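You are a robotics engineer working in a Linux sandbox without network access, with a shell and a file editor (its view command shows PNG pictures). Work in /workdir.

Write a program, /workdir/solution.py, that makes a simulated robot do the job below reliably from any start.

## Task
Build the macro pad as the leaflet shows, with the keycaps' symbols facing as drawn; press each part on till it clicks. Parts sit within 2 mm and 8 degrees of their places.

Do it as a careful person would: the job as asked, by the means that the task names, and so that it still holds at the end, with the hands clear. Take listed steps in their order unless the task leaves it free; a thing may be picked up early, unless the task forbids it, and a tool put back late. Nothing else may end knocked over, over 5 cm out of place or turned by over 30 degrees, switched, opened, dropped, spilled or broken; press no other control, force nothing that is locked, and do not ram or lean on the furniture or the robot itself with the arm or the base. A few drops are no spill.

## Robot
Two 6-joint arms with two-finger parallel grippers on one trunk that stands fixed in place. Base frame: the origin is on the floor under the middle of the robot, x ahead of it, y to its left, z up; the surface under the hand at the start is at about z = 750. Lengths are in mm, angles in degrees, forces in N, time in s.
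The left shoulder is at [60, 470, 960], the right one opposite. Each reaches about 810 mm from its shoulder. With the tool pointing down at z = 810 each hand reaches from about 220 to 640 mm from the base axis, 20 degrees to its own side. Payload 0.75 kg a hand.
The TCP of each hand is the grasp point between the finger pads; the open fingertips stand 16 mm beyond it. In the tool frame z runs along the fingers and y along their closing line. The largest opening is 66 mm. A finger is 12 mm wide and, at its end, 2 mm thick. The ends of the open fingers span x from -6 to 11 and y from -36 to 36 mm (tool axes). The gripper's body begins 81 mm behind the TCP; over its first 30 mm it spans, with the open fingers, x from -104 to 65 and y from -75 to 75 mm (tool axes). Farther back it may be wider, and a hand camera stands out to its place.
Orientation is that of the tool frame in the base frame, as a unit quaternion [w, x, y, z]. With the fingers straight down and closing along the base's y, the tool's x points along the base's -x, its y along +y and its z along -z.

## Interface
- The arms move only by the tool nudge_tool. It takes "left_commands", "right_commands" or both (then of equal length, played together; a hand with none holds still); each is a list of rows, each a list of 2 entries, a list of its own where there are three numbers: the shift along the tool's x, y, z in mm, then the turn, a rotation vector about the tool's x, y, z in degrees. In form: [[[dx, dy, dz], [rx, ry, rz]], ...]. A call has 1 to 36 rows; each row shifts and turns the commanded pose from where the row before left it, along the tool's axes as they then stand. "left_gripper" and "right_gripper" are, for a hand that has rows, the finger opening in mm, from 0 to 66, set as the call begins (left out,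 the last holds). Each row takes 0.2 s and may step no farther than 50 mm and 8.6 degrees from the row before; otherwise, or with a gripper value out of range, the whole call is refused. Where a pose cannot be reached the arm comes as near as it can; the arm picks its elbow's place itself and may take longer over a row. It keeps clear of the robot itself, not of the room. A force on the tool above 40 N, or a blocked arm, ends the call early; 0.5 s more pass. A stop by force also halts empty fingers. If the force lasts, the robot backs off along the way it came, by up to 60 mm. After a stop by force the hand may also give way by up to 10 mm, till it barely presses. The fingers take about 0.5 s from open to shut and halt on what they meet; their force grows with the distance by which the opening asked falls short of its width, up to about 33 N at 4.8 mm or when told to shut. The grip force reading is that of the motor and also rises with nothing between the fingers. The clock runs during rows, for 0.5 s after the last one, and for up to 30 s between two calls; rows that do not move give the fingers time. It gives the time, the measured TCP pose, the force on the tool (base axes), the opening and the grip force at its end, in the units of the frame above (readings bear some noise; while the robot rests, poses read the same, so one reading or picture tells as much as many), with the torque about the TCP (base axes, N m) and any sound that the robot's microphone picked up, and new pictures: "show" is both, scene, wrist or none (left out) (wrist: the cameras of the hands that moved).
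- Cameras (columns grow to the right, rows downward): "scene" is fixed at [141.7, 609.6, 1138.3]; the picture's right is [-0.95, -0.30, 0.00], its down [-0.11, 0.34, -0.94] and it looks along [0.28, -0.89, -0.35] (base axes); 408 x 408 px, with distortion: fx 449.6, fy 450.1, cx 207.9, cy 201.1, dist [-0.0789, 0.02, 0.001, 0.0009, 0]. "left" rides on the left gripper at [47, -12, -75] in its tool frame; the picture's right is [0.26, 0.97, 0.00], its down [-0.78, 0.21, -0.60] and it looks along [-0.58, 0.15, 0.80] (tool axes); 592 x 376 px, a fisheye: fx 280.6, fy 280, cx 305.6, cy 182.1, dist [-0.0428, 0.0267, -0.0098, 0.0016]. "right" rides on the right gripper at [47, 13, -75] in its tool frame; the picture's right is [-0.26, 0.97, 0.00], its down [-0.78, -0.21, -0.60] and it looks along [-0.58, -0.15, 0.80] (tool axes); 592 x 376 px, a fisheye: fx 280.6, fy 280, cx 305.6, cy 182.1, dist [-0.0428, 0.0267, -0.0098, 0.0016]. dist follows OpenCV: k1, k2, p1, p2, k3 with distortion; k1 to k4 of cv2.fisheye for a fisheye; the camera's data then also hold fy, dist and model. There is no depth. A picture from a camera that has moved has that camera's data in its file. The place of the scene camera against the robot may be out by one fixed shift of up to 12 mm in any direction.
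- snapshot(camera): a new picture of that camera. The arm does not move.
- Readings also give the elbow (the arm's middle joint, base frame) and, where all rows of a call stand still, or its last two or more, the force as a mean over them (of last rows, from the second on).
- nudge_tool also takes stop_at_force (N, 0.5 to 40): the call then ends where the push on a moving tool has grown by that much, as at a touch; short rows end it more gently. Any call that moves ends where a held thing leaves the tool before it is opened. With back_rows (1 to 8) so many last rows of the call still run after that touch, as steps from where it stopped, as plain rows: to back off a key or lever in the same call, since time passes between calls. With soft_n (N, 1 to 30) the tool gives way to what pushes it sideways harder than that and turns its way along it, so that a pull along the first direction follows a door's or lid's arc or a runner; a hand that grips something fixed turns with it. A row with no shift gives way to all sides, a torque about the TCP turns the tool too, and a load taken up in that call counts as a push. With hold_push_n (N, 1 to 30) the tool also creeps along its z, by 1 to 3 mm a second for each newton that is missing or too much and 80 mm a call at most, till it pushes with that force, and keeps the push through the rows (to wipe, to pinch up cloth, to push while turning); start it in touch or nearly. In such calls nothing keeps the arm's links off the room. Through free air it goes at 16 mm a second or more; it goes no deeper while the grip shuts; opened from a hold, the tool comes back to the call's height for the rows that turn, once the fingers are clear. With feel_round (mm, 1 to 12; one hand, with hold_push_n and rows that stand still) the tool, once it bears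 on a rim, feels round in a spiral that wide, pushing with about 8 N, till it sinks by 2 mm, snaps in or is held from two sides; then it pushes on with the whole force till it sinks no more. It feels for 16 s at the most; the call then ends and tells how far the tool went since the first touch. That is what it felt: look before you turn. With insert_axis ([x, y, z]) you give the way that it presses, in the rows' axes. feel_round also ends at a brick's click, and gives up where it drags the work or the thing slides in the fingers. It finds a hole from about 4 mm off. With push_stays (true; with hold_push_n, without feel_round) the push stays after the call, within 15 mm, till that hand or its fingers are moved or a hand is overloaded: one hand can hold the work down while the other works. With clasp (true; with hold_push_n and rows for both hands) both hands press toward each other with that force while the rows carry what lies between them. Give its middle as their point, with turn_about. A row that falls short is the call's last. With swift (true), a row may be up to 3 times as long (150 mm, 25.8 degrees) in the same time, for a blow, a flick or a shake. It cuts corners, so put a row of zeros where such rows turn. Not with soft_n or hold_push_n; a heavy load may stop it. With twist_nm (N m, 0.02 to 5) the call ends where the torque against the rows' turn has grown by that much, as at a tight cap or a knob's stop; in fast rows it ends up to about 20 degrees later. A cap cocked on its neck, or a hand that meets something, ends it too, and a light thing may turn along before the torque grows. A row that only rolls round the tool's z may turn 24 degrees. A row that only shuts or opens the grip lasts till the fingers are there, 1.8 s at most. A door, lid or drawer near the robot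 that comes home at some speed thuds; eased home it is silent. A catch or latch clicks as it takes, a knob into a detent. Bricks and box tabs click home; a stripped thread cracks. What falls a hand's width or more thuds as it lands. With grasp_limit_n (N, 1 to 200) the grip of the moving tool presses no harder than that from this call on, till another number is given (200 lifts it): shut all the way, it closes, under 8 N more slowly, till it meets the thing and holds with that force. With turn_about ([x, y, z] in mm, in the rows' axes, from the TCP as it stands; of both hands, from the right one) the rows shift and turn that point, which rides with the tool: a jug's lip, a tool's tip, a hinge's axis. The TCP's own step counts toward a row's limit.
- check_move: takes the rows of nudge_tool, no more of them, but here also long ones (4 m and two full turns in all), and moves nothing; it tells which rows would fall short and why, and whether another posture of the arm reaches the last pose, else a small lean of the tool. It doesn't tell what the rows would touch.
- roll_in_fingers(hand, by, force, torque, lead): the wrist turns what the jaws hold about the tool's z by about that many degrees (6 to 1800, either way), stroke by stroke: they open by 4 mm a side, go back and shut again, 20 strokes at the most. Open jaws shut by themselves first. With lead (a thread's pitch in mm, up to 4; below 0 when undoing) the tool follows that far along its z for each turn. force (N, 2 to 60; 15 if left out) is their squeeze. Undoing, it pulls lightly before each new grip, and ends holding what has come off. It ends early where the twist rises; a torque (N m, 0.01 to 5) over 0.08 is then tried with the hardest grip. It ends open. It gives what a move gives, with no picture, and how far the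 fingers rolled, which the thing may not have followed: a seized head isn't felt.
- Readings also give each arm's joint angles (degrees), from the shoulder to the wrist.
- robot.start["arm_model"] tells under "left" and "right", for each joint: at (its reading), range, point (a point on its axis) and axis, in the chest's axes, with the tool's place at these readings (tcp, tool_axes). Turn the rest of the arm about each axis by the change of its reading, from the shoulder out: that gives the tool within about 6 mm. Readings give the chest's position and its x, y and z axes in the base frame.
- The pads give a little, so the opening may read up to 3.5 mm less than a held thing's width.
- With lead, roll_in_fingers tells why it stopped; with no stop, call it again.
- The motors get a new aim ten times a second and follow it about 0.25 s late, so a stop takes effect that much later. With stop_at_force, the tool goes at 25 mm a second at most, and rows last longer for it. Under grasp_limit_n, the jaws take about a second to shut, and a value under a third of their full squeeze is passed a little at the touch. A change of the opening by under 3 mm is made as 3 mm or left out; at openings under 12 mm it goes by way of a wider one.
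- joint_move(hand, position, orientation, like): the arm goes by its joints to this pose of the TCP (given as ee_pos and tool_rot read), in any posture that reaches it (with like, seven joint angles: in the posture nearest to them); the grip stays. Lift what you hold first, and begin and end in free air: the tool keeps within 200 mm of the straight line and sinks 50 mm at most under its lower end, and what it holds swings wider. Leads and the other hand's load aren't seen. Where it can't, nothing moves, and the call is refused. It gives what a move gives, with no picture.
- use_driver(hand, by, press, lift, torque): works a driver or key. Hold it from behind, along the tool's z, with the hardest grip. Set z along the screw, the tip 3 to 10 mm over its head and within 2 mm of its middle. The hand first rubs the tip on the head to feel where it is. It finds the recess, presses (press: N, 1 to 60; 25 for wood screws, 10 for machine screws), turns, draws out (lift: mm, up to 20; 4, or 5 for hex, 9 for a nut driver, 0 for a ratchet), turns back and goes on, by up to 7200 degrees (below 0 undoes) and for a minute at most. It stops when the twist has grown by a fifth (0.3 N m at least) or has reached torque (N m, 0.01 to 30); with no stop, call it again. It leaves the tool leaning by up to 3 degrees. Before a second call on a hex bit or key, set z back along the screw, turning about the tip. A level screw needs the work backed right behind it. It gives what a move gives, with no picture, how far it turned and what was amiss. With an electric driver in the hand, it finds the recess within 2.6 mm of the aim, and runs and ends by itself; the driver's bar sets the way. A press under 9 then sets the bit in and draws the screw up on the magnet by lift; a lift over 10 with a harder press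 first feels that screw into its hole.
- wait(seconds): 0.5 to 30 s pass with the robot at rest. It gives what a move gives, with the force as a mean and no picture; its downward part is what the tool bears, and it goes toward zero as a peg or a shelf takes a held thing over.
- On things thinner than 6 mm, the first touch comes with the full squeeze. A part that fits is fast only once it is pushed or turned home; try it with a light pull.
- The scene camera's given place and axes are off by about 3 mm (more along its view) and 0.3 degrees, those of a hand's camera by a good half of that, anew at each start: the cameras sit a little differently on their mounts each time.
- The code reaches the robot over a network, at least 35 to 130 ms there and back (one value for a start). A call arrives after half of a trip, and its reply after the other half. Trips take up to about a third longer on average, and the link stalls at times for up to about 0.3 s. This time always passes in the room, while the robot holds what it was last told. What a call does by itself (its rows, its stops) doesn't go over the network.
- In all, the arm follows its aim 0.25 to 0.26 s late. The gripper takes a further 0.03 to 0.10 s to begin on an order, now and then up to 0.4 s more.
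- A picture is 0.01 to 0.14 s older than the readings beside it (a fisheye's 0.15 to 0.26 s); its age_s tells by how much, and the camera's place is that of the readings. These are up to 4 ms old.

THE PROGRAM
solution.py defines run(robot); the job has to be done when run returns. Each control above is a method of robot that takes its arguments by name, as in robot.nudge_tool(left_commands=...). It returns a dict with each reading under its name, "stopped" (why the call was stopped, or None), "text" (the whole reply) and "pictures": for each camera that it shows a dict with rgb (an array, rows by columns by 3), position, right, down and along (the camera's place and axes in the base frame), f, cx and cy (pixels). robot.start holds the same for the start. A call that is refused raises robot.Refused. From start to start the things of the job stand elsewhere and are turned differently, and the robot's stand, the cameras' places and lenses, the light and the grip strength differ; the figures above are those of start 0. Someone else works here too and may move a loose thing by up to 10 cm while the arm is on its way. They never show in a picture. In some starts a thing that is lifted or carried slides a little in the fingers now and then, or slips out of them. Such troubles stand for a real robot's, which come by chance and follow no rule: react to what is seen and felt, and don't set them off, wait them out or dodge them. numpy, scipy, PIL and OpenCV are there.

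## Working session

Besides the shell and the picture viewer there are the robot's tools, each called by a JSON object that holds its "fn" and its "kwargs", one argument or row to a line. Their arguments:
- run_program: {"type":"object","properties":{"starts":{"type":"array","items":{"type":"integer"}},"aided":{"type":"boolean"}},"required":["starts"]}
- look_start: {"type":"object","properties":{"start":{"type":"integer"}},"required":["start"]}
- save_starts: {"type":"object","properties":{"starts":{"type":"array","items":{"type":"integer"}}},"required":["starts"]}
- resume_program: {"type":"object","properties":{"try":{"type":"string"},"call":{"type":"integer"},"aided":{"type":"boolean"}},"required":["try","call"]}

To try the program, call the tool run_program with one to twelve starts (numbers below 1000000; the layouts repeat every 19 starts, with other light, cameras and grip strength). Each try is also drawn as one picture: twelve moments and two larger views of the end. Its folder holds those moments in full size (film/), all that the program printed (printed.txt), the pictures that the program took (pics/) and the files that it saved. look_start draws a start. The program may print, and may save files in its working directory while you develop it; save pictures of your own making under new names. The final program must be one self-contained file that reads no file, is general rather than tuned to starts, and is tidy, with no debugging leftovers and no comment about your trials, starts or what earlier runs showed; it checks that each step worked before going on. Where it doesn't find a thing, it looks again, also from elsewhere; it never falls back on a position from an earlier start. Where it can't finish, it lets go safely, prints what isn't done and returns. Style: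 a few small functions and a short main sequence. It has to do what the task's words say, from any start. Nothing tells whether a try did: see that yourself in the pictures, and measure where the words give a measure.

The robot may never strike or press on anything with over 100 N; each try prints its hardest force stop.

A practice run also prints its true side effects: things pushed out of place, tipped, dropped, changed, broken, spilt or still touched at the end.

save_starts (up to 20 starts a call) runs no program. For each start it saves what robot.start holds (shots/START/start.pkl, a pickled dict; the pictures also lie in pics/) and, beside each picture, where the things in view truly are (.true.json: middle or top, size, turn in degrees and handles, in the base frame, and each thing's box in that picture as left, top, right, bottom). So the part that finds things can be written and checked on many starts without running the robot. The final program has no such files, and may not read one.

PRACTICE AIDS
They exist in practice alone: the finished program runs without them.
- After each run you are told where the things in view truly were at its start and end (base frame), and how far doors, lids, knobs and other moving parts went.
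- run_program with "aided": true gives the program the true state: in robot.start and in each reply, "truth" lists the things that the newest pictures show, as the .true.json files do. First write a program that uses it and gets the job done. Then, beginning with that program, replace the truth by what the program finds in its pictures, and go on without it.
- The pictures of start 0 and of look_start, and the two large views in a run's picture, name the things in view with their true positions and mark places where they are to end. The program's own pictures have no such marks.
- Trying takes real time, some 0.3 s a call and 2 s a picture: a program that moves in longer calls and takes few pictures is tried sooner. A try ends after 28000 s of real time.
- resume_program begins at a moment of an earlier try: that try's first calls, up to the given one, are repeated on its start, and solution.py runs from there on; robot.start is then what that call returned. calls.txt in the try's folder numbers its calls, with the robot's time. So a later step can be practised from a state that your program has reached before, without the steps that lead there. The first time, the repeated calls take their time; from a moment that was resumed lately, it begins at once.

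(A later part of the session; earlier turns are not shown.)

```bash
cd /workdir && sed -n 900,1440p main.py
```

```text
    def look(self, hand, group):
        """Measures where a group of things lies against the hand, if it is about where it was."""
        view, first = hand.photograph(), group[0]
        high = hand.true()[2, 3] > self.floor + 65
        if first is self.board:
            self.register(hand, view, self.things, 3)
        else:   # one small part tells too little about the height
            self.register(hand, view, self.built + self.loose, .6, 1 if first is self.pad or high else .01)
        match, move = self.measure(view, group)
        if match < (FAIR if first is self.pad or high and first.kind is not DISPLAY else POOR):
            raise Trouble(f'the {first.kind.name} is not where it was')
        if match > FAIR:
            seen = apply(move, first.middle)
            way = seen - view.at[:3, 3]
            glare = first.kind in KNOBS and norm(way[:2]) < -way[2] / 2     # it changes a knob's size
            level = pose((way / way[2] if glare else UP) * (first.middle - seen)[2])
            if not glare:
                hand.correct(view, level)
            carry(group, level @ move)
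        return view

    def survey(self):
        """Finds the pad, the board and all parts that are still to be fitted."""
        pad = self.pad.at
        self.board, self.loose = None, []
        for hand in self.hands:
            hand.tracks = []
        self.find_pad()
        views = self.look_round()
        self.square_up(views)
        if self.stands is None:
            self.stands = moved([t for t in self.loose if t.kind in (SWITCH, DISPLAY)], inv(self.pad.at))
        else:
            known = self.known + moved(self.known, self.pad.at @ inv(pad))
            self.loose = [t for t in self.loose if any(self.same(t, k) for k in known)]
        self.known = list(self.loose)
        for kind in self.missing():
            self.hunt(kind, views)

    def look_round(self):
        """Finds the board and the upright parts on it, and gives the pictures."""
        views, sightings, sure = [], [], False
        for places in PART_VIEWS:
            for hand, (x, y) in itertools.product(self.hands, places):
                first = not hand.tracks
                if first or places is PART_VIEWS[0] or not sure:
                    view = self.look_from(hand, apply(self.pad.at, [x, y * hand.way, 115]))
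                    if self.anchor(hand, view) if first else self.register(hand, view, self.things, 1.5):
                        views.append(view)
                        sightings += self.sight(view)
                        sure = self.choose(sightings)
        if not self.board or not all(hand.tracks for hand in self.hands):
            raise Trouble('the board was not found')
        return views

    def squared(self, part):
        """Of the poses in which the part is the same, the one that is turned least against the pad."""
        turn = yaw_of(inv(self.pad.at) @ part.at)
        return part.at @ upright(0, (wrapped(turn, part.kind.symmetry) if part.kind.symmetry else 0) - turn)

    def same(self, a, b):
        return a.kind is b.kind and (np.abs(gap(self.squared(a), self.squared(b))) < [6, 6, 6, 12, 12, 12]).all()

    def hunt(self, kind, views):
        """Finds a part that has fallen or been moved: first where its colours show, then from above."""
        spots = [spot for view in views
                 for spot in self.search(view, kind, Thing(kind, view.at)).spots(self.board, self.fitted)]
        found = []
        for _, place in sorted(spots, key=lambda spot: -spot[0]):
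            if len(found) < 5 and all(f[0] < .75 and norm((place - f[2])[:2]) > 14 for f in found):
                found.append((*self.inspect(kind, place), place))
        if found:
            self.accept(*max(found, key=lambda f: f[0])[:2])

    def inspect(self, kind, place):
        """Looks from above at how a part lies near this place. Gives a score and the part."""
        hand = min(self.hands, key=lambda h: h.stretch(pose(place, h.slant())) + 1000 * bool(h.load))
        self.visit(hand, hand.drawn_in(pose([max(place[0], 270), *place[1:]], hand.slant()), EASY), 55)
        tops = [(self.floor - 8, -99)] + [(t.place[2] + t.kind.top, t.aside(place)) for t in [self.board] + self.built]
        lowest = max(z for z, aside in tops if aside < -8)
        floors = {round(z, 1) for z, aside in tops if aside < 8 and z >= lowest}
        return self.search(self.orient(hand), kind, Thing(kind, pose(place))).locate(place, floors)

    def accept(self, score, part):
        if score > .45:
            self.loose.append(part)
            self.known.append(part)

    def pad_in(self, view):
        places = [t.at for t in view.candidates(PAD, self.floor)[:10]]
        return view.best_of(self.built, places, [], (10, 10, 10, 4, 4, 6), GOOD)

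    def find_pad(self):
        for (x, y), hand in itertools.product(PAD_VIEWS, self.hands):
            at = self.pad_in(self.look_from(hand, [x, y * hand.way, TABLE + 215]))
            if at is not None:
                return carry(self.built, upright([*at[:2, 3], self.pad.place[2]], yaw_of(at)) @ inv(self.pad.at))
        raise Trouble('the pad was not found')

    def anchor(self, hand, view):
        """Ties a hand whose error is not known yet to the pad, if that is in the picture."""
        at = self.pad_in(view)
        if at is not None:
            hand.correct(view, self.pad.at @ inv(at))
        return at is not None

    def find_board(self, view):
        """A rail alone leaves open where along it the board lies, so several places are tried."""
        rough = [t for t in view.candidates(BOARD, self.floor)
                 if (np.abs(apply(inv(t.at), self.pad.place)[:2]) < [130, 200]).all()]
        places = [t.at @ pose([x, 0, 0]) for t in rough[:3] for x in range(-60, 61, 20)]
        at = view.best_of(rough[:1], places, self.built, (10, 10, .01, .01, .01, 4), .92)
        return None if at is None else Thing(BOARD, at)

    def sight(self, view):
        """All in this picture that may be a part, each with its match."""
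        self.board = self.board or self.find_board(view)
        sightings = []
        for kind in dict.fromkeys(self.needed() if self.board else ()):
            for part in list(filter(self.on_mat, view.candidates(kind, self.floor, self.board)))[:30]:
                match, move = view.align([part], view.blockers + self.built, part.at, LEVEL, least=30)
                carry([part], move)
                if match > FAIR and view.shows(apply(part.at, kind.shape.solid), view.blockers).mean() > .9:
                    sightings.append((match, part))
        return sightings

    def choose(self, sightings):
        """Takes the best sightings for the parts, and tells whether all are found beyond doubt."""
        self.loose, worst = [], 0
        for match, part in sorted(sightings, key=lambda s: -s[0]):
            if part.kind in self.missing() and all(norm(t.place - part.place) > 13 for t in self.loose):
                self.loose.append(part)
                worst = match
        return self.board and not self.missing() and (worst > .72 or not self.loose)

    def on_mat(self, part):
        on_board, on_pad = (np.abs(apply(inv(t.at), part.place)[:2]) for t in (self.board, self.pad))
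        return (on_board < [115, 238]).all() and (on_pad > [62, 80]).any()

    def square_up(self, views):
        """Turns and shifts all that was found so that, on the whole, the hands are where they read."""
        true, read = np.array([t for hand in self.hands for t in hand.tracks])[..., :3, 3].swapaxes(0, 1)
        a, b = ((p - p.mean(0)) @ [1, 1j, 0] for p in (true, read))
        move = upright(read.mean(0), np.angle(np.vdot(a, b), deg=True)) @ pose(-true.mean(0))
        carry(self.things + views + [b for view in views for b in view.blockers], move)
        for hand in self.hands:
            hand.tracks = [(move @ true, read) for true, read in hand.tracks]
            hand.error = gap(*hand.tracks[-1])


# ----------------------------------------------------------------------------------- the job

@dataclass(eq=False)
class Grasp:
    """A way to take a part."""
    hand: Hand
    part: Thing
    at: np.ndarray          # the part's pose, out of those in which it is the same
    tool: np.ndarray
    opening: float
    cost: float
    lean: np.ndarray = None     # the tool's axes at the seat; None if the part is only to be turned
    then: tuple = ()            # where the tool goes next


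def tool_for(kind, at, lean):
    """The tool's pose that holds a part at this pose, with the lower corner of the tips just past its middle."""
    past = lean[:, 0] * [1, 1, 0]
    return at @ pose(kind.grip * UP + past / norm(past) - lean @ TIP, lean)


def fitting_grasps(kit, part, spot):
    """The ways to take the part so that it can be fitted."""
    kind = part.kind
    for hand in kit.hands:
        for lean, yaw in itertools.product(hand.leans(kind), range(0, 360, kind.symmetry or 30)):
            at = kit.squared(part) @ upright(0, yaw)
            take, put = (tool_for(kind, M, lean) for M in (at, kit.seat(kind, spot)))
            if abs(take[2, 1]) < .26 and tilt_of(take) > 135 and max(map(hand.stretch, (take, put))) < FARTHEST:
                cost = max(map(hand.effort, (take, put))) + norm(gap(take, put)[3:]) / 2
                for play in (11, 7.5):
                    if kit.crowding(take, kind.width + play, part) < .5:
                        yield Grasp(hand, part, at, take, kind.width + play, cost - play, lean, (put,))
                        break


def turning_grasps(kit, part):
    """The ways to take the part anyhow. The best let the hand set it down the most upright."""
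    kind, R = part.kind, part.at[:3, :3]
    lowest = apply(part.at, kind.corners)[:, 2].min()
    turn = wrapped(yaw_of(inv(part.at) @ kit.pad.at), kind.symmetry or 1)
    for hand, swing, tilt in itertools.product(kit.hands, range(0, 360, 15), (-42, -25, 0, 30)):
        axes = rot((swing + yaw_of(R[:, 1:])) * UP) @ hand.slant(tilt)
        tool = pose(part.middle - axes @ (BLADE[:2].mean(0) - 3 * UP), axes)
        tool = shifted(tool, max(lowest + 1.7 - apply(tool, BLADE[:2])[:, 2].min(), 0) * UP)
        across = np.abs(axes[:, 1] @ R)
        skew = np.degrees(np.arccos(min(across[:2].max() if kind.symmetry else norm(across[:2]), 1)))
        left = min(off_rest(kind, hand.slant(t) @ axes.T @ R) for t in PUT_TILTS)
        cost = hand.effort(tool) + left + 2 * skew + abs(tilt) / 6 + abs(hand.roll(tool) + turn / 2) / 10
        width = np.ptp(kind.shape.solid @ R.T @ axes[:, 1])
        for play in (9, 5) if hand.stretch(tool) < FARTHEST and width < 55 else ():
            crowding = kit.crowding(tool, width + play, part)
            yield Grasp(hand, part, part.at, tool, width + play, cost + 30 * crowding - 2 * play)


def off_rest(kind, axes):
    return abs(tilt_of(axes) - kind.tilts[0])


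def best_grasp(kit, grasps):
    """The cheapest grasp that the arm can reach. One that was tried before counts as dearer."""
    def cost(grasp):
        return grasp.cost + 40 * sum(distance(grasp.tool, tool) < 20 for tool in kit.tried)

    for grasp in sorted(grasps, key=cost)[:12]:
        kit.make_way(grasp.hand)
        if grasp.hand.reaches([grasp.tool, *grasp.then], kit.floor):
            return grasp


def pairs(kit):
    """The steps that are left, each with a loose part for it. Fallen parts come first."""
    parts = sorted(kit.loose, key=lambda part: (tilt_of(part.at) < 15 and kit.pad.aside(part.place) > 0,
                                                -norm(part.place - kit.pad.place)))
    for kind, spot in kit.steps:
        part = next((p for p in parts if p.kind is kind), None)
        if part:
            parts.remove(part)
            yield part, spot


def least_stretch(kit, part, spot, shifts):
    """How far an arm has to stretch for a part and its seat, for each of these shifts of the board."""
    free, crowded = [], []
    for hand in kit.hands:
        for lean in hand.leans(part.kind):
            take, put = (tool_for(part.kind, at, lean)
                         for at in (pose(part.place, kit.pad.at[:3, :3]), kit.seat(part.kind, spot)))
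            palm = apply(take, PALM)
            near = (kit.pad.aside(palm[palm[:, 2] < kit.pad.place[2] + 26]) < 0).any()
            (crowded if near else free).append(np.maximum(hand.stretch(take, shifts), hand.stretch(put, shifts)))
    return np.min(free or crowded, axis=0)


def bring_within_reach(kit):
    """Slides the board no farther than it takes for the arms to reach every part and its seat."""
    shifts = np.vstack([[0, 0], np.mgrid[-70:-9:5, -90:91:5].reshape(2, -1).T - kit.slid[:2]])
    worst = np.max([least_stretch(kit, part, spot, shifts) for part, spot in pairs(kit)], axis=0)
    best = np.argmin(norm(shifts, axis=1) + 10 * (worst - EASY).clip(0))
    if worst[0] > max(worst[best], EASY) + 7:
        slide_board(kit, np.r_[shifts[best], 0])


def straddle_rail(kit, hand):
    """Brings the open fingers round a free stretch of the rail on the hand's side."""
    def room(spot):
        return min([norm(t.place - spot[:3, 3]) - t.kind.shape.radius for t in kit.loose] + [40])

    spot = max((kit.board.at @ pose([x, RAIL_Y * hand.way, 5]) for x in range(-70, 11, 5)), key=room)
    tool = spot @ pose(-DOWN @ TIP, DOWN)
    hand.travel(tool, kit.floor, RAIL_WIDTH + 16)
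    kit.look(hand, [kit.board])
    hand.go(shifted(tool, 15 * UP), stride=10)
    hand.settle(TIP, spot[:3, 3], (1, 3, 1.5))


def drag(hands, by):
    """Moves the hands level and together, though they trail their aims. Gives how far they came."""
    def done():
        return ([hand.read()[:3, 3] for hand in hands] - starts) * [1, 1, 0]

    starts = np.array([hand.read()[:3, 3] for hand in hands])
    # An arm that pushes outward would also bear down, and jam the board on the table.
    play({hand: [hand.beside(4 * (hand.outward() @ by) / norm(by) * UP)] * 2 for hand in hands})
    for _ in range(5):
        count = int(norm(by - done(), axis=1).max() / 4 + .5)
        if count:
            play({hand: [shifted(hand.aim, way * (k + 1) / count) for k in range(count)]
                  for hand, way in zip(hands, by - done())})
    play({hand: [hand.beside(0)] * 2 for hand in hands})
    return done().mean(0)


def slide_board(kit, by):
    """Takes the board by both rails and slides it over the table."""
    try:
        for hand in kit.hands:
            straddle_rail(kit, hand)
        play({hand: [hand.aim] * 3 for hand in kit.hands}, 0, grasp_limit_n=FIRM)
        if any(abs(hand.reading('opening') - RAIL_WIDTH) > 4 for hand in kit.hands):
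            raise Trouble('a rail of the board was missed')
        done = drag(kit.hands, by)
        carry(kit.things, pose(done))
        kit.slid += done
    finally:
        play({hand: [hand.aim] * 3 for hand in kit.hands}, RAIL_WIDTH + 16)
        for hand in kit.hands:
            hand.rise(kit.floor + CLEAR)


def close_in(kit, hand, part, hold):
    """Brings the open fingers round the part, so that it has this pose in the tool frame."""
    hand.go(shifted(part.at @ inv(hold), 14 * UP), stride=10)
    for _ in range(4):
        kit.look(hand, [part])
        goal, tolerance = apply(part.at @ inv(hold), TIP), np.array([.35, 1, .8])
        if hand.within(goal - apply(hand.true(), TIP), 1.3 * tolerance):
            break
        hand.settle(TIP, goal, tolerance)


def pick(kit, grasp):
    """Takes a part, and checks by the opening that it sits right between the fingers."""
    hand, part, kind = grasp.hand, grasp.part, grasp.part.kind
    part.at, hold = grasp.at, inv(grasp.tool) @ grasp.at
    kit.known = [t for t in kit.known if t is not part]
    kit.tried.append(grasp.tool)
    kit.visit(hand, grasp.tool, grasp.opening)
    if grasp.lean is not None and norm(gap(grasp.tool, grasp.then[0])[3:]) < 20:
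        kit.look(hand, [part])
    else:
        kit.orient(hand)
        hand.go(shifted(grasp.tool, 32 * UP), stride=10)
        kit.look(hand, [part])
    for _ in range(3):
        close_in(kit, hand, part, hold)
        hand.hold = inv(hand.true()) @ part.at
        hand.hold[1, 3] -= apply(hand.hold, kind.grip * UP)[1]
        hand.grip(0, GENTLE)
        wider = hand.reading('opening') - kind.width
        if hand.reading('opening') > 8 if grasp.lean is None else abs(wider) < .8:
            kit.loose.remove(part)
            hand.load, hand.lean, hand.clicked = part, grasp.lean, False
            return hand
        hand.grip(grasp.opening)
        hold = hold @ pose(-np.sign(wider) * UP)
    raise Trouble(f'the {kind.name} was not gripped')


def bring_over(kit, hand, at, hover, group):
    """Brings the held part just over that pose, looking at the things of the group on the way."""
    def tool(height):
        askew = np.degrees(np.cross(hand.lean @ hand.hold[:3, 2], UP))    # the seat rights a small tilt itself
        axes = at()[:3, :3] @ rot(askew * max(1 - 7 / (norm(askew) + 1e-9), 0)) @ hand.lean
        return pose(at()[:3, 3] + (height + 2) * UP - axes @ apply(hand.hold, 2 * UP), axes)

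    def look():
        if hand.check_hold(kit.look(hand, group)) < FAIR:
            raise Trouble(f'the {hand.load.kind.name} does not lie right in the fingers')

    kit.visit(hand, tool(0))
    look()
    hand.go(tool(hover + 10), stride=10)
    for _ in range(4):
        look()
        foot = apply(hand.hold, 2 * UP)
        goal, tolerance = apply(tool(hover), foot), np.array([.5, .5, 1.2])
        if hand.within(goal - apply(hand.true(), foot), 1.5 * tolerance):
            break
        hand.settle(foot, goal, tolerance)


def off_seat(kit, hand, spot):
    """Where the held part is from its seat."""
    return apply(inv(kit.seat(hand.load.kind, spot)) @ hand.true() @ hand.hold, 2 * UP) - 2 * UP


def engaged(kit, hand, spot):
    """Whether the held part is seen to be in its hole or on its pin."""
    if hand.check_hold(kit.look(hand, kit.built)) < FAIR:
        return False
    *aside, height = off_seat(kit, hand, spot)
    return norm(aside) < 2 and height < hand.load.kind.hover - 3.5


def let_go(hand):
    hand.load = None
    hand.grip(min(hand.reading('opening') + 11, 66))


def press_top(kit, hand, spot):
    """Lets go of the part on its seat, and presses on its top with the shut fingers."""
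    def top(over):
        return apply(kit.seat(kind, spot), (height + kind.top + over) * UP)

    kind, height = hand.load.kind, max(off_seat(kit, hand, spot)[2], 1)
    let_go(hand)
    for _ in range(3):
        if not hand.clicked:
            hand.rise(top(10)[2] - (hand.true()[:3, :3] @ TIP)[2])
            hand.grip(0)
            kit.look(hand, kit.built)
            hand.settle(TIP, top(1), (1, 1, 1))
            hand.press()


def press_home(kit, hand, spot):
    """Sets the held part on its seat, presses it on till it clicks, and lets go of it."""
    kind = hand.load.kind
    bring_over(kit, hand, lambda: kit.seat(kind, spot), kind.hover, kit.built)
    hand.feel_in()
    if not hand.clicked and engaged(kit, hand, spot):
        hand.press()
        if not hand.clicked and kind not in KEYCAPS and engaged(kit, hand, spot):
            press_top(kit, hand, spot)
    if not hand.clicked:
        raise Trouble(f'the {kind.name} did not click')
    kit.fitted.append(Thing(kind, kit.seat(kind, spot)))
    kit.steps.pop(0)
    if hand.load:
        let_go(hand)
    hand.rise(kit.floor + CLEAR - 10)


def free_places(kit, kind):
    """Places on the mat with room round them, from which a hand can take a part to its seat, with their costs."""
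    places = apply(kit.board.at, np.mgrid[-80:81:16, -200:201:16, 0:1].reshape(3, -1).T)
    room = np.min([t.aside(places) for t in kit.built + kit.loose + moved(kit.stands, kit.pad.at)], axis=0)
    seat = kit.seat(*kit.steps[0])
    stretch = np.min([norm(places[:, :2] - hand.shoulder, axis=1).clip(hand.stretch(tool_for(kind, seat, hand.slant())))
                      for hand in kit.hands], axis=0)
    costs = 3 * (32 - room).clip(0) + (stretch - 540).clip(0) + (290 - places[:, 0]).clip(0)
    return zip(costs, places)


def resting_tools(kit, hand):
    """The tool poses that set the held part down, the best first: upright, turned right and clear of all else."""
    kind, options = hand.load.kind, []
    tilts = sorted(PUT_TILTS, key=lambda tilt: off_rest(kind, hand.slant(tilt) @ hand.hold[:3, :3]))[:2]
    places = sorted(free_places(kit, kind), key=lambda p: p[0] + norm(p[1] - hand.true()[:3, 3]) / 10)[:12]
    stands = [t for t in moved(kit.stands, kit.pad.at) if t.kind is kind is DISPLAY]
    for tilt, swing in itertools.product(tilts, range(-180, 180, 15)):
        axes = kit.pad.at[:3, :3] @ hand.slant(tilt, swing) @ hand.hold[:3, :3]
        turn = abs(wrapped(yaw_of(axes) - yaw_of(kit.pad.at), kind.symmetry or 1)) * (kind is not SWITCH)
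        cost = off_rest(kind, axes) + turn * (tilt_of(axes) < 50) + abs(swing) / 10
        for extra, place in [(0, stands[0].place)] if stands and tilt_of(axes) < 50 else places:
            tool = resting(kind, axes, place, kit.floor) @ inv(hand.hold)
            options.append((cost + extra + hand.effort(tool), tool))
    options = sorted(options, key=lambda option: option[0])[:150]
    opening = hand.reading('opening') + 11
    return [tool for _, tool in sorted(options, key=lambda o: o[0] + 30 * kit.crowding(o[1], opening))]


def set_down(kit, hand):
    """Sets the held part down where it can be taken better, and looks at how it has come to lie."""
    kind, tools = hand.load.kind, resting_tools(kit, hand)
    kit.make_way(hand)
    tool = next((tool for tool in tools[:40:2] if hand.reaches([tool], kit.floor)), tools[0])
    kit.visit(hand, tool)
    kit.orient(hand)
    hand.go(shifted(tool, 14 * UP), stride=10)
    kit.register(hand, hand.photograph(), kit.built + kit.loose, .6, 1)
    hand.settle(TIP, apply(tool, TIP) - UP / 2, (2, 2, .8))
    let_go(hand)
    kit.accept(*kit.inspect(kind, apply(tool @ hand.hold, kind.shape.middle)))


def take_next(kit):
    """Takes the next part so that it can be fitted, turning it over first if it lies wrong. Gives the hand."""
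    kind = kit.steps[0][0]
    for _ in range(5):
        if not any(part.kind is kind for part in kit.loose):
            raise Trouble(f'the {kind.name} was not found')
        bring_within_reach(kit)
        part, spot = next(pairs(kit))
        grasp = best_grasp(kit, fitting_grasps(kit, part, spot)) or best_grasp(kit, turning_grasps(kit, part))
        if not grasp:
            raise Trouble(f'the {kind.name} is out of reach')
        hand = pick(kit, grasp)
        if hand.lean is not None:
            return hand
        set_down(kit, hand)
    raise Trouble(f'the {kind.name} could not be turned right')


def do_step(kit):
    hand = next((hand for hand in kit.hands if hand.load), None) or take_next(kit)
    press_home(kit, hand, kit.steps[0][1])


def recover(kit, failures):
    """Finds everything anew, unless a held part is yet to be tried again. One that keeps failing is set down."""
    for hand in kit.hands:
        if hand.load:
            hand.grip(0, GENTLE)
            if hand.reading('opening') < 7:
                hand.load = None
        hand.rise(kit.floor + CLEAR - 10)
    if failures % 2 == 0 or not kit.board or not any(hand.load for hand in kit.hands):
        kit.survey()
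    for hand in kit.hands:
        if hand.load and (failures % 3 == 0 or hand.lean is None):
            set_down(kit, hand)


def persist(kit, action, tries):
    """Does the action, looking round anew after each mishap. Tells whether it got done."""
    for failures in range(tries):
        try:
            if failures:
                recover(kit, failures)
            action(kit)
            return True
        except (Trouble, kit.hands[0].robot.Refused) as trouble:
            print('Trouble:', trouble)
    return False


def slide_back(kit):
    if norm(kit.slid) > 15:
        slide_board(kit, -kit.slid - [4, 0, 0])


def clear_hands(kit):
    for hand in kit.hands:
        if hand.load:
            set_down(kit, hand)
        hand.park(kit.floor)


def run(robot):
    kit = Kit(robot)
    if persist(kit, Kit.survey, 2):
        while kit.steps and persist(kit, do_step, 9):
            pass
        persist(kit, clear_hands, 2)
        persist(kit, slide_back, 3)
    persist(kit, clear_hands, 2)
    left = ', '.join(kind.name for kind, _ in kit.steps)
    print(f'Not fitted: {left}.' if left else 'The macro pad is built.')
```

```bash
cd /workdir && cat dev.py && cat dv.py && ls runs | tail -5
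```

```text
# ================================================================= DEV APPENDIX
import pickle as _pk, time as _tm, os as _os, builtins as _bi, random as _rd, traceback as _tb
np.set_printoptions(suppress=True, precision=2, linewidth=220)
cv2.setNumThreads(1)
_LOG = []; _F = []
def print(*a):
    if not _F: _F.append(open('dev.txt', 'w'))
    _bi.print(*a, file=_F[0], flush=True)
    if str(a[0]).startswith(('Trouble', 'Not fitted', 'The macro')): _bi.print(*a, f'(step {len(_S["kit"].fitted)})')
def _near(reply, p, name=None):
    T = [t for t in reply.get('truth') or [] if name is None or name in t['name']]
    if not T: return ''
    t = min(T, key=lambda t: norm(np.array(t['centre']) - p))
    return f"{t['name']} {t['centre']} yaw {t['yaw']} tilt {t['tilt']}"
def _wrap(owner, name, after=None, before=None):
    f = getattr(owner, name) if not isinstance(owner, dict) else owner[name]
    def g(*a, **k):
        if before: before(*a, **k)
        r = f(*a, **k)
        if after: after(r, *a, **k)
        return r
    if isinstance(owner, dict): owner[name] = g
    else: setattr(owner, name, g)
_S = dict(fit=0, shifts=0, calls=0)
def _fit(r, *a, **k): _S['fit'] = r[0]; _S.setdefault('fits', []).append(round(float(r[0]), 2))
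_wrap(View, 'fit', _fit)
def _photo(v, h):
    v.hand = h; _S['fits'] = []
    pic = dict(h.reply['pictures'][h.side]); pic['rgb'] = cv2.imencode('.png', pic['rgb'])[1]
    _LOG.append(dict(h=h.side, n=_S['calls'], pic=pic, read=h.read(), error=h.error.copy(), mount=h.mount, opening=h.reading('opening'),
                     load=h.load and h.load.kind.name, hold=None if h.hold is None else h.hold.copy(), clock=h.reply['clock'], truth=h.reply.get('truth'),
                     things=[(t.kind.name, t.at.copy()) for t in _S['kit'].things], fitted=len(_S['kit'].fitted)))
_wrap(Hand, 'photograph', _photo)
_wrap(Kit, '__init__', lambda r, k, robot: _S.update(kit=k))
_wrap(Hand, 'calibrate', lambda r, h, p: print('  mount', h.side, round(h.mount_match, 2)))
_look0 = Kit.look
def _look(kit, h, group):
    try: return _look0(kit, h, group)
    finally:
        _LOG[-1]['after'] = dict(error=h.error.copy(), things=[(t.kind.name, t.at.copy()) for t in kit.things])
        print(f'  look#{len(_LOG)-1} c{_S["calls"]} t={h.reply["clock"]:.0f}', _S['fits'], 'err', h.error.round(1), group[0].kind.name, group[0].place.round(1), round(yaw_of(group[0].at), 1), 'tip', (apply(h.true(), TIP) - group[0].place).round(1) if not h.load else '')
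Kit.look = _look
def _rel(h): return gap(inv(_S['kit'].seat(*_S['kit'].steps[0])) @ h.true() @ h.hold @ pose(2 * UP)).round(1) - [0, 0, 2, 0, 0, 0]
def _hold(q, h, v):
    _LOG[-1]['hold2'] = h.hold.copy(); P = h.true() @ h.hold
    print('     hold', round(q, 2), _rel(h), 'tip', apply(inv(h.hold), TIP).round(1), 'open', h.reading('opening'), 'tool', gap(h.true(), _S['kit'].pad.at @ pose(axes=h.lean))[3:].round(1), _near(h.reply, P[:3, 3] + 8 * UP))
_wrap(Hand, 'check_hold', _hold)
_wrap(Hand, 'shift', lambda *a, **k: _S.update(shifts=_S['shifts'] + 1))
_wrap(Hand, 'settle', lambda r, h, p, g, t: print('     settle', _S['shifts'], (g - apply(h.true(), p)).round(2), 'lag', gap(h.aim, h.read())[:3].round(1)), lambda *a: _S.update(shifts=0))
def _sight(r, k, v):
    _LOG[-1]['after'] = dict(error=v.hand.error.copy(), things=[(t.kind.name, t.at.copy()) for t in k.things])
    print(f'  sight#{len(_LOG)-1} c{_S["calls"]}', v.hand.side, _S['fits'], 'board', k.board is not None, 'seen', len(r), 'missing before', len(k.missing()), v.hand.error.round(1))
_wrap(Kit, 'sight', _sight)
def _survey(r, k):
    print('SURVEY', [(t.kind.name[:7], *t.place[:2].round().astype(int).tolist(), round(yaw_of(t.at))) for t in [k.pad, k.board] + k.loose], 'floor', round(k.floor, 1), [h.error.round(1) for h in k.hands], 'MISSING', [x.name for x in k.missing()])
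_wrap(Kit, 'survey', _survey)
_play0 = play
def play(plans, opening=None, **k):
    _S['calls'] += 1; h = list(plans)[0]; t0 = h.reply['clock']
    reply = _play0(plans, opening, **k)
    for l in reply['text'].split('\n'):
        if not l.startswith(('left_', 'right_', 'clock', 'chest', 'left joints', 'right joints', 'stops so far')) and l.strip() and '.png' not in l: print('   TEXT', l[:200])
    if ('hold_push_n' in k or 'stop_at_force' in k) and h.load:
        print('  PUSH', f'c{_S["calls"]}', h.load.kind.name, round(k['stop_at_force']) if 'stop_at_force' in k else 'feel', _rel(h), h.reading('contact_force'), h.reading('opening'), 'dt', round(reply['clock'] - t0, 1), 'clicked', h.clicked)
    elif 'stop_at_force' in k: print('  TOP', f'c{_S["calls"]}', round(k['stop_at_force']), (apply(h.true(), TIP) - apply(_S['kit'].seat(*_S['kit'].steps[0]), _S['kit'].steps[0][0].top * UP)).round(1), h.reading('contact_force'), 'clicked', h.clicked)
    if len(plans) > 1: print('  BOTH', [(h.reading('ee_pos'), h.reading('contact_force'), h.reading('opening')) for h in plans])
    return reply
_grip0 = Hand.grip
def _grip(h, opening, force=FIRM):
    z = h.read()[:3, 3]
    _grip0(h, opening, GENTLE if force != FIRM else FIRM)
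    if opening == 0 and h.reading('opening') > 1 and not h.load: print('  GRIP', h.side, h.reading('opening'), h.reading('finger_force'), 'moved', (h.read()[:3, 3] - z).round(1), _S.get('par'), 'tip', apply(inv(h.hold), TIP).round(2), _near(h.reply, (h.true() @ h.hold)[:3, 3] + 8 * UP))
    elif opening == 0 and h.load: print('  SQUEEZE', h.reading('opening'), h.reading('finger_force'))
Hand.grip = _grip
def _relax(r, h):
    _S['calls'] += 1; print('  RELAX', gap(h.read(), h.aim).round(1), h.reading('contact_force'), h.reply['stopped'])
_wrap(Hand, 'relax', _relax)
def _before_pick(kit, part, spot):
    _vary(part)
    print('=====', len(kit.fitted), part.kind.name, np.round(spot, 1), f'c{_S["calls"]}', sorted((round(float(g[0])), g[1].side) for g in grasps(kit, part, spot)))
_wrap(globals(), 'pick', None, _before_pick)
_wrap(globals(), 'put_back', None, lambda *a: print('PUT BACK'))
_wrap(globals(), 'slide_board', lambda r, kit, by: print('SLID', kit.slid), lambda kit, by: print('SLIDE', by))
def _start(): return int(_os.getcwd().split('start')[-1])
def _vary(part): pass
def _setup(): pass
_run = run
def run(robot):
    t = _tm.process_time(); _setup()
    try: _run(robot)
    except Exception: print(_tb.format_exc()); raise
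    finally:
        _pk.dump(_LOG, open('log.pkl', 'wb')); print('cpu', round(_tm.process_time() - t))
from main import *
import pickle,time,glob
np.set_printoptions(suppress=True, precision=2, linewidth=200)
cv2.setNumThreads(1)
KINDS={k.name:k for k in [BOARD,PAD,SWITCH,DISPLAY]+KEYCAPS+KNOBS}
def fingers(X,op): return [Thing(k,X@pose([0,w*op/2,0]),.5) for w,k in FINGERS]
def world(d):
    W=[Thing(BOARD,pose([375,-90,758])),Thing(PAD,pose([395,-90,775.8]))]+[Thing(SWITCH,pose([435-60*(i//4),125.3-35*(i%4),759])) for i in range(8)]
    for k,v in dict(orange=[447,-203],white=[387,-203],blue=[327,-203],teal=[447,-252],purple=[387,-252],yellow=[327,-252],red=[387,-301],green=[447,-301]).items(): W.append(Thing(KINDS[k+' keycap'],pose(v+[758])))
    W+=[Thing(KNOBS[0],pose([310.2,59.7,758])),Thing(KNOBS[1],pose([310.2,114.8,758])),Thing(DISPLAY,pose([297,-70,758]))]
    carry(W,pose(d));return W
def draw(v,things,covers,centre=None,size=40,sc=2):
    im=(255*((v.rgb[:,:,::-1]-1)/255.)**.7).astype(np.uint8);o=np.zeros(2)
    if centre is not None:
        c=v.project(np.array(centre)).round().astype(int);o=c-size;im=cv2.copyMakeBorder(im,300,300,300,300,0)[o[1]+300:o[1]+300+2*size,o[0]+300:o[0]+300+2*size]
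    im=cv2.resize(im,None,fx=sc,fy=sc,interpolation=cv2.INTER_CUBIC)
    for u in v.project(v.samples(list(things),list(covers))[0]):
        cv2.circle(im,tuple(np.round(((u-o+.5)*sc-.5)*16).astype(int).tolist()),10,(0,255,0),-1,cv2.LINE_AA,4)
    return im[::-1,::-1].copy()
def sheet(ims,n,name='v/m.png'):
    ims=list(ims)
    while len(ims)%n: ims.append(ims[0]*0)
    cv2.imwrite(name,np.vstack([np.hstack(ims[i:i+n]) for i in range(0,len(ims),n)]))
def text(im,s): cv2.putText(im,s,(3,14),0,.45,(0,255,255),1);return im
035_start37
035_start6
035_start7
035_start8
036_start0
```

```bash
cd /workdir && cat t58.py && cat t57.py && cat t50.py && cat var.py data.py && cat ed.py
```

```text
from t57 import *
D=pickle.load(open('drops.pkl','rb'));t0=time.time();n=0
for o in D:
    if o['tag'].split()[0]!='over': continue
    v,W,X=view(o);kind=KINDS[o['tag'].split(' ',1)[1]];t=o['t'];kit=kit_for(W);n+=1
    kit.steps=[s for s in STEPS if s[0] is kind][:1];spot=kit.steps[0][1]
    place=o['c']
    tops = [(kit.floor - 8, -99)] + [(t.place[2] + t.kind.top, t.aside(place)) for t in [kit.board] + kit.built]
    lowest = max(z for z, aside in tops if aside < -8)
    floors = {round(z, 1) for z, aside in tops if aside < 8 and z >= lowest}
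    s,part=kit.search(v,kind,Thing(kind,pose(place))).locate(place,floors);kit.loose.append(part)
    line=f"{o['id']} {kind.name[:6]} t{t['tilt']} z{part.middle[2]-o['c'][2]:.0f}:"
    for it in range(4):
        G=sorted(fitting_grasps(kit,part,spot),key=lambda g:g.cost)
        d=lambda g:f"{g.hand.side[0]} tilt{np.degrees(np.arcsin(g.tool[2,0])):.0f} s{g.hand.stretch(g.tool):.0f} r{g.hand.roll(g.tool):.0f} c{kit.crowding(g.tool,g.opening,part):.1f}"
        if G: line+=f" [{tilt_of(part.at):.0f}] FIT {d(G[0])}";break
        g=min(turning_grasps(kit,part),key=lambda g:g.cost,default=None)
        if not g: line+=' NONE';break
        sk=np.degrees(np.arccos(np.abs(g.tool[:3,1]@part.at[:3,:3])[:2].max()))
        line+=f" [{tilt_of(part.at):.0f},{yaw_of(part.at):.0f}] turn {d(g)} sk{sk:.0f}"
        h=g.hand;h.load=part;h.hold=inv(g.tool)@part.at;kit.loose.remove(part);h.reply=dict(h.reply);h.reply[h.side+'_opening']=16;h.error=gap(g.tool,h.read())
        T=resting_tools(kit,h)[0];at=T@h.hold;h.load=None
        line+=f" put{np.degrees(np.arcsin(T[2,0])):.0f} {(at[:2,3]-kit.board.place[:2]).round()} c{kit.crowding(T,27):.1f} >{tilt_of(at):.0f}"
        tl=min([x for x in kind.tilts if x or kind is not SWITCH],key=lambda x:abs(x-tilt_of(at)))
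        ax=np.cross(UP,at[:3,2]);ax/=norm(ax)+1e-9;R=rot(ax*(tl-tilt_of(at)))@at[:3,:3]
        if abs(R[2,1])>abs(R[2,0]) and tl: R=R@rot(90*UP)
        part=Thing(kind,resting(kind,R,apply(at,kind.shape.middle),kit.floor));kit.loose.append(part)
    print(line)
print((time.time()-t0)/n)
# planner on the nominal layout and on the strays
from lg import *
class FakeRobot:
    start=pickle.load(open(sorted(glob.glob('shots/*/start.pkl'))[0],'rb'))
def kit_for(W):
    kit=Kit(FakeRobot());kit.board=[t for t in W if t.kind is BOARD][0];kit.pad=[t for t in W if t.kind is PAD][0];kit.loose=[t for t in W if t.kind not in(PAD,BOARD)]
    kit.stands=moved([t for t in world([0,0,0]) if t.kind in(SWITCH,DISPLAY)],inv(world([0,0,0])[1].at));return kit
if __name__=='__main__':
  for d in [(0,0),(-50,50),(150,50),(100,0),(50,-49),(0,150),(100,100),(150,0),(0,-49),(50,100)]:
    kit=kit_for(world([*d,0]));s=''
    import main
    def sb(kit,by):
        global s;s+=f' SLIDE{by[:2]}';carry(kit.things,pose(by));kit.slid+=by
    main.slide_board=sb
    while kit.steps:
        bring_within_reach(kit);part,spot=next(pairs(kit));G=sorted(fitting_grasps(kit,part,spot),key=lambda g:g.cost)
        g=G[0] if G else None
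        s+=f' {g.hand.side[0]}{max(g.hand.stretch(g.tool),g.hand.stretch(g.then[0])):.0f}'+(f'/turn{norm(gap(g.tool,g.then[0])[3:]):.0f}' if norm(gap(g.tool,g.then[0])[3:])>1 else '')+('n' if g.opening<part.kind.width+10 else '') if g else ' NONE'
        kit.loose.remove(part);kit.fitted.append(Thing(part.kind,kit.seat(part.kind,spot)));kit.steps.pop(0)
    print(d,s)
from lg import *
D=pickle.load(open('drops.pkl','rb'));ims=[];t0=time.time();n=0
for o in D:
    if o['tag'].split()[0]!=sys.argv[1] or sys.argv[2] not in o['tag']: continue
    v,W,X=view(o);kind=KINDS[o['tag'].split(' ',1)[1]];t=o['t'];n+=1
    fl=W[0].place[2]-PAD_HEIGHT;z=t['centre'][2];floor=[fl+17.8,fl+27] if z>778 else [fl-8] if z<760 else [fl]
    S=Search(v,kind,o['c'],W[-1],W[0],W[1:-1]);s,p=S.locate(o['c'],floor);at=p.at
    bad=abs(tilt_of(at)-t['tilt'])>12 or (t['tilt']<5 and abs(wrapped(yaw_of(at)-90-t['yaw'],kind.symmetry))>10)
    print(o['id'],kind.name[:6],t['tilt'],t['yaw'],'->',round(tilt_of(at)),round(wrapped(yaw_of(at)-90)),(p.middle-o['c']).round(1),f'{s:.2f}','BAD'*int(bad),end=' | ' if n%2 else '\n')
    ims.append(text(draw(v,[p],v.blockers+W[:-1],o['c'],37,2),f"{o['id']} t{t['tilt']} {tilt_of(at):.0f}"))
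print((time.time()-t0)/n);sheet(ims[:64],10)
def _vary(part):
    global PAST, GENTLE
    PAST = _rd.choice([0, 1.5]); GENTLE = _rd.choice([10, 15, 20])
    _S['par'] = (PAST, GENTLE)
_persist0 = persist
def persist(kit, action, tries):
    if action is do_step and max(h.reply['clock'] for h in kit.hands) > 1700: print('Trouble: out of time'); return False
    ok = _persist0(kit, action, min(tries, 3))
    if not ok and action is do_step and _S.setdefault('skips', 0) < 2:
        _S['skips'] += 1; print('SKIP'); _persist0(kit, clear_hands, 1)
        kind, spot = kit.steps[0]; kit.steps[:] = [s for s in kit.steps if s[1] != spot or (kind is not SWITCH and s[0] is not kind)]
        return _persist0(kit, Kit.survey, 1)
    return ok
# ---- data collection: parts are let fall on purpose, then photographed
def _truth_place(kit, hand, kind, near, seen):
    T = hand.reply.get('truth') or []
    offs = [p.place[:2] - t['centre'][:2] for t in T for p in kit.loose if p.kind.name.split()[0] in t['name'] and t['tilt'] < 3 and norm(p.place[:2] - t['centre'][:2]) < 14]
    if offs: _S['off'] = np.median(offs, 0)
    off = np.r_[_S.get('off', np.zeros(2)), kit.floor - 758]
    word = kind.name.split()[0]
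    C = [(t['centre'] + off, t) for t in T if word in t['name'] or (kind is DISPLAY and 'isplay' in t['name'])]
    C = [(c, t) for c, t in C if all(norm((c - p.place)[:2]) > 5 or t['tilt'] > 5 for p in kit.loose if p.kind is kind) and all(norm(c - s) > 4 for s in seen)]
    return min(C, key=lambda c: norm((c[0] - near)[:2]), default=(None, None))
def _shoot(kit, hand, tag, c=None, t=None):
    view = hand.photograph()
    ok = kit.register(hand, view, kit.built + kit.loose, 1.5)
    _LOG[-1]['after'] = dict(error=hand.error.copy(), things=[(t_.kind.name, t_.at.copy()) for t_ in kit.things])
    _LOG[-1].update(tag=tag, c=c, t=t, ok=ok)
    print('  shot', len(_LOG) - 1, tag, _S['fits'], c, t, 'lag', gap(hand.aim, hand.read()).round(0), 'roll', round(hand.roll(hand.read())), hand.reading('joint angles'))
def _run(robot):
    rd = _rd.Random(_start()); kit = Kit(robot); kit.survey(); seen = []
    kinds = [[DISPLAY], KNOBS[:1], KNOBS[1:], [DISPLAY]][_start() % 4] + rd.sample(KEYCAPS, 2) + [SWITCH] * 3
    for kind in kinds:
        try:
            part = rd.choice([p for p in kit.loose if p.kind is kind]); spot = rd.choice([s for k, s in STEPS if k is kind])
            if min([g[0] for g in grasps(kit, part, spot)] + [999]) > FARTHEST: spot = (-50, 0)
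            hand = pick(kit, part, spot)
            share = rd.uniform(0, .55); place = part.place + share * (kit.seat(kind, spot)[:3, 3] - part.place) + [rd.uniform(-20, 20), 0, 0]; place[2] = kit.floor + CLEAR
            tool = hand.drawn_in(pose(place, hand.slant(rd.uniform(-10, 40), rd.uniform(-40, 20))), EASY)
            hand.travel(tool, kit.floor); near = apply(hand.true(), TIP)
            hand.load = None; hand.grip(50)
            hand.travel(hand.drawn_in(pose(place + 45 * UP, hand.slant()), EASY), kit.floor); _shoot(kit, hand, 'high ' + kind.name)
            c, t = _truth_place(kit, hand, kind, near, seen); print('DROP', kind.name, near.round(), c, t)
            if c is None: continue
            _LOG[-1].update(c=c, t=t); seen.append(c)
            hand = min(kit.hands, key=lambda h: h.stretch(pose(c, h.slant())))
            kit.visit(hand, hand.drawn_in(pose(c + 20 * UP, hand.slant()), EASY), 40); _shoot(kit, hand, 'over ' + kind.name, c, t)
            tools = [pose(c + 45 * UP, hand.slant(rd.choice([-38, -38, -20, 0]), rd.uniform(-180, 180))) for _ in range(60)]
            tools = [x for x in tools if hand.stretch(x) < EASY and abs(hand.roll(x)) < 165]
            if tools:
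                hand.travel(tools[0], kit.floor); _shoot(kit, hand, 'turned ' + kind.name, c, t)
                hand.go(shifted(tools[0], -12 * UP), stride=10); _shoot(kit, hand, 'low ' + kind.name, c, t)
                hand.rise(kit.floor + CLEAR)
        except (Trouble, robot.Refused) as e:
            print('Trouble:', e)
            for h in kit.hands: h.load = None; h.rise(kit.floor + CLEAR)
    for hand in kit.hands:
        for x, y in PART_VIEWS[0]:
            kit.visit(hand, hand.drawn_in(pose(apply(kit.pad.at, [x, y * hand.way, 115]), hand.slant()), EASY), 55); _shoot(kit, hand, 'survey')
class Ed:
    def __init__(s,f='main.py'): s.f=f;s.t=open(f).read()
    def rep(s,a,b):
        assert s.t.count(a)==1,(s.t.count(a),a);s.t=s.t.replace(a,b)
    def between(s,a,b,new):
        assert s.t.count(a)==1,(s.t.count(a),a);i=s.t.index(a);j=s.t.index(b,i+1);s.t=s.t[:i]+new+s.t[j:]
    def save(s): open(s.f,'w').write(s.t);compile(s.t,s.f,'exec')
```

```bash
cd /workdir && time python t58.py 2>&1 | grep -E "switch|displ|small|large" | cut -c1-260
```

```text
0:30 switch t32 z-3: [33] FIT l tilt-3 s508 r114 c0.0
0:37 switch t32 z0: [33] FIT l tilt-3 s569 r-129 c0.0
0:46 switch t105 z0: [107,174] turn l tilt0 s551 r8 c0.0 sk45 put-40 [-89. 104.] c0.0 >78 [73,-62] turn l tilt0 s514 r52 c0.0 sk26 put-40 [-84. 107.] c0.0 >34 [32,-72] turn l tilt-25 s425 r-1 c0.0 sk19 put-30 [-84. 103.] c0.0 >28 [32,-40] turn l tilt30 s424 r-
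11:31 switch t60 z-4: [62,105] turn l tilt0 s508 r-35 c0.0 sk2 put30 [-81. 108.] c0.0 >32 [32] FIT l tilt-2 s520 r156 c0.0
11:41 switch t32 z0: [32] FIT l tilt-2 s473 r149 c0.0
11:49 switch t60 z0: [60] FIT l tilt-30 s511 r94 c0.0
16:39 switch t105 z1: [108,128] turn l tilt30 s525 r-16 c0.0 sk3 put-40 [-86. 106.] c0.0 >38 [32] FIT l tilt-2 s392 r-161 c0.0
16:46 switch t32 z1: [32,101] turn l tilt0 s464 r-36 c0.0 sk1 put0 [-81. 108.] c0.0 >32 [32] FIT l tilt-2 s390 r147 c0.0
18:40 switch t105 z1: [92,-114] turn l tilt-25 s434 r-58 c0.0 sk15 put36 [-34. 124.] c0.0 >34 [32,-74] turn l tilt0 s458 r-8 c0.0 sk12 put0 [-29. 116.] c0.0 >32 [32] FIT l tilt0 s430 r-15 c0.0
18:49 switch t73 z-0: [93,-10] turn l tilt30 s378 r-77 c0.0 sk0 put-30 [-35. 123.] c0.0 >33 [32] FIT l tilt-2 s463 r-153 c0.0
18:56 switch t105 z1: [107,-4] turn l tilt30 s393 r-73 c0.0 sk0 put-40 [-34. 124.] c0.0 >37 [32] FIT l tilt-2 s465 r-167 c0.0
19:29 switch t32 z0: [31] FIT l tilt-1 s540 r110 c0.0
19:37 switch t32 z0: [33] FIT l tilt-3 s563 r-134 c0.0
19:46 switch t73 z-1: [72,-40] turn r tilt0 s523 r-84 c0.0 sk1 put-40 [ -84. -122.] c0.0 >32 [32] FIT r tilt-2 s358 r161 c0.0
25:33 switch t105 z1: [108,124] turn r tilt-25 s572 r87 c1.1 sk0 put36 [-81.  83.] c0.0 >47 [60] FIT l tilt-30 s489 r-76 c0.0
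25:40 switch t77 z-0: [81,-143] turn r tilt30 s398 r73 c0.0 sk30 put-40 [-81. -92.] c0.0 >31 [32] FIT r tilt1 s385 r-108 c0.0
25:47 switch t118 z1: [119,174] turn r tilt0 s553 r-53 c2.5 sk1 put-40 [-88. -43.] c0.0 >79 [73,34] turn r tilt0 s379 r-21 c0.0 sk1 put-40 [ -86. -120.] c0.0 >33 [32] FIT r tilt-2 s324 r156 c0.0
26:40 switch t32 z0: [31,116] turn l tilt30 s462 r-13 c0.0 sk0 put30 [-80. 205.] c0.0 >31 [32] FIT l tilt-2 s359 r155 c0.0
26:47 switch t105 z0: [108,3] turn l tilt-42 s453 r103 c12.4 sk0 put36 [-81. 204.] c0.0 >30 [32] FIT l tilt-2 s360 r168 c0.0
26:54 switch t60 z0: [61,77] turn l tilt-25 s447 r-89 c0.6 sk1 put-0 [-79. 206.] c0.0 >36 [32] FIT l tilt-2 s357 r141 c0.0
27:41 switch t32 z1: [34] FIT l tilt-4 s543 r-135 c0.0
27:48 switch t141 z0: [137,-173] turn l tilt-25 s558 r-139 c0.1 sk1 put36 [-82. 113.] c0.0 >76 [73,-74] turn l tilt0 s469 r-15 c0.0 sk0 put-40 [-83. 108.] c0.0 >33 [32] FIT l tilt-2 s476 r-166 c0.0
27:57 switch t133 z-0: [134,180] turn l tilt0 s517 r49 c0.0 sk0 put-40 [-86. 111.] c0.0 >94 [105,134] turn r tilt30 s555 r-86 c0.0 sk0 put-40 [-84. -75.] c0.0 >35 [32] FIT r tilt-2 s440 r168 c0.0
37:20 switch t105 z-3: [79,95] turn l tilt-25 s390 r-77 c0.0 sk1 put20 [-46. 110.] c0.0 >34 [32] FIT l tilt-2 s471 r151 c0.0
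37:27 switch t0 z-0: [1] FIT r tilt30 s505 r-112 c0.0
6:34 switch t118 z-3: [122,-113] turn l tilt-42 s516 r-97 c0.0 sk3 put36 [-79. 111.] c0.0 >44 [32] FIT l tilt-2 s563 r158 c0.0
6:41 switch t0 z-0: [5,-11] turn l tilt-42 s544 r-87 c0.0 sk0 put-10 [-83. 101.] c0.0 >37 [32] FIT r tilt-2 s508 r163 c0.0
6:48 switch t105 z1: [107,144] turn l tilt0 s561 r12 c0.0 sk1 put-40 [-85. 111.] c0.0 >67 [73,-49] turn l tilt0 s557 r18 c0.0 sk1 put-40 [-82. 108.] c0.0 >33 [32] FIT r tilt-2 s497 r75 c0.0
7:28 switch t27 z-4: [30,-5] turn l tilt0 s482 r-58 c0.0 sk30 put10 [-75. 103.] c0.0 >32 [32] FIT l tilt0 s386 r39 c0.0
7:36 switch t110 z-0: [111,155] turn l tilt30 s477 r-24 c0.0 sk60 put-40 [-87. 103.] c0.0 >71 [73,76] turn l tilt0 s426 r78 c0.0 sk29 put-40 [-81. 109.] c0.0 >34 [32,-16] turn l tilt30 s336 r-81 c0.0 sk20 put30 [-77. 109.] c0.0 >32 [32,-66] turn l tilt30 s324 
7:43 switch t118 z1: [118,5] turn l tilt-42 s390 r-113 c0.0 sk63 put36 [-88. 107.] c0.0 >82 [73,30] turn l tilt0 s428 r45 c0.0 sk16 put-40 [-82. 109.] c0.0 >33 [32] FIT l tilt0 s446 r-145 c0.0
real	0m59.529s
user	0m58.955s
sys	0m0.260s
```

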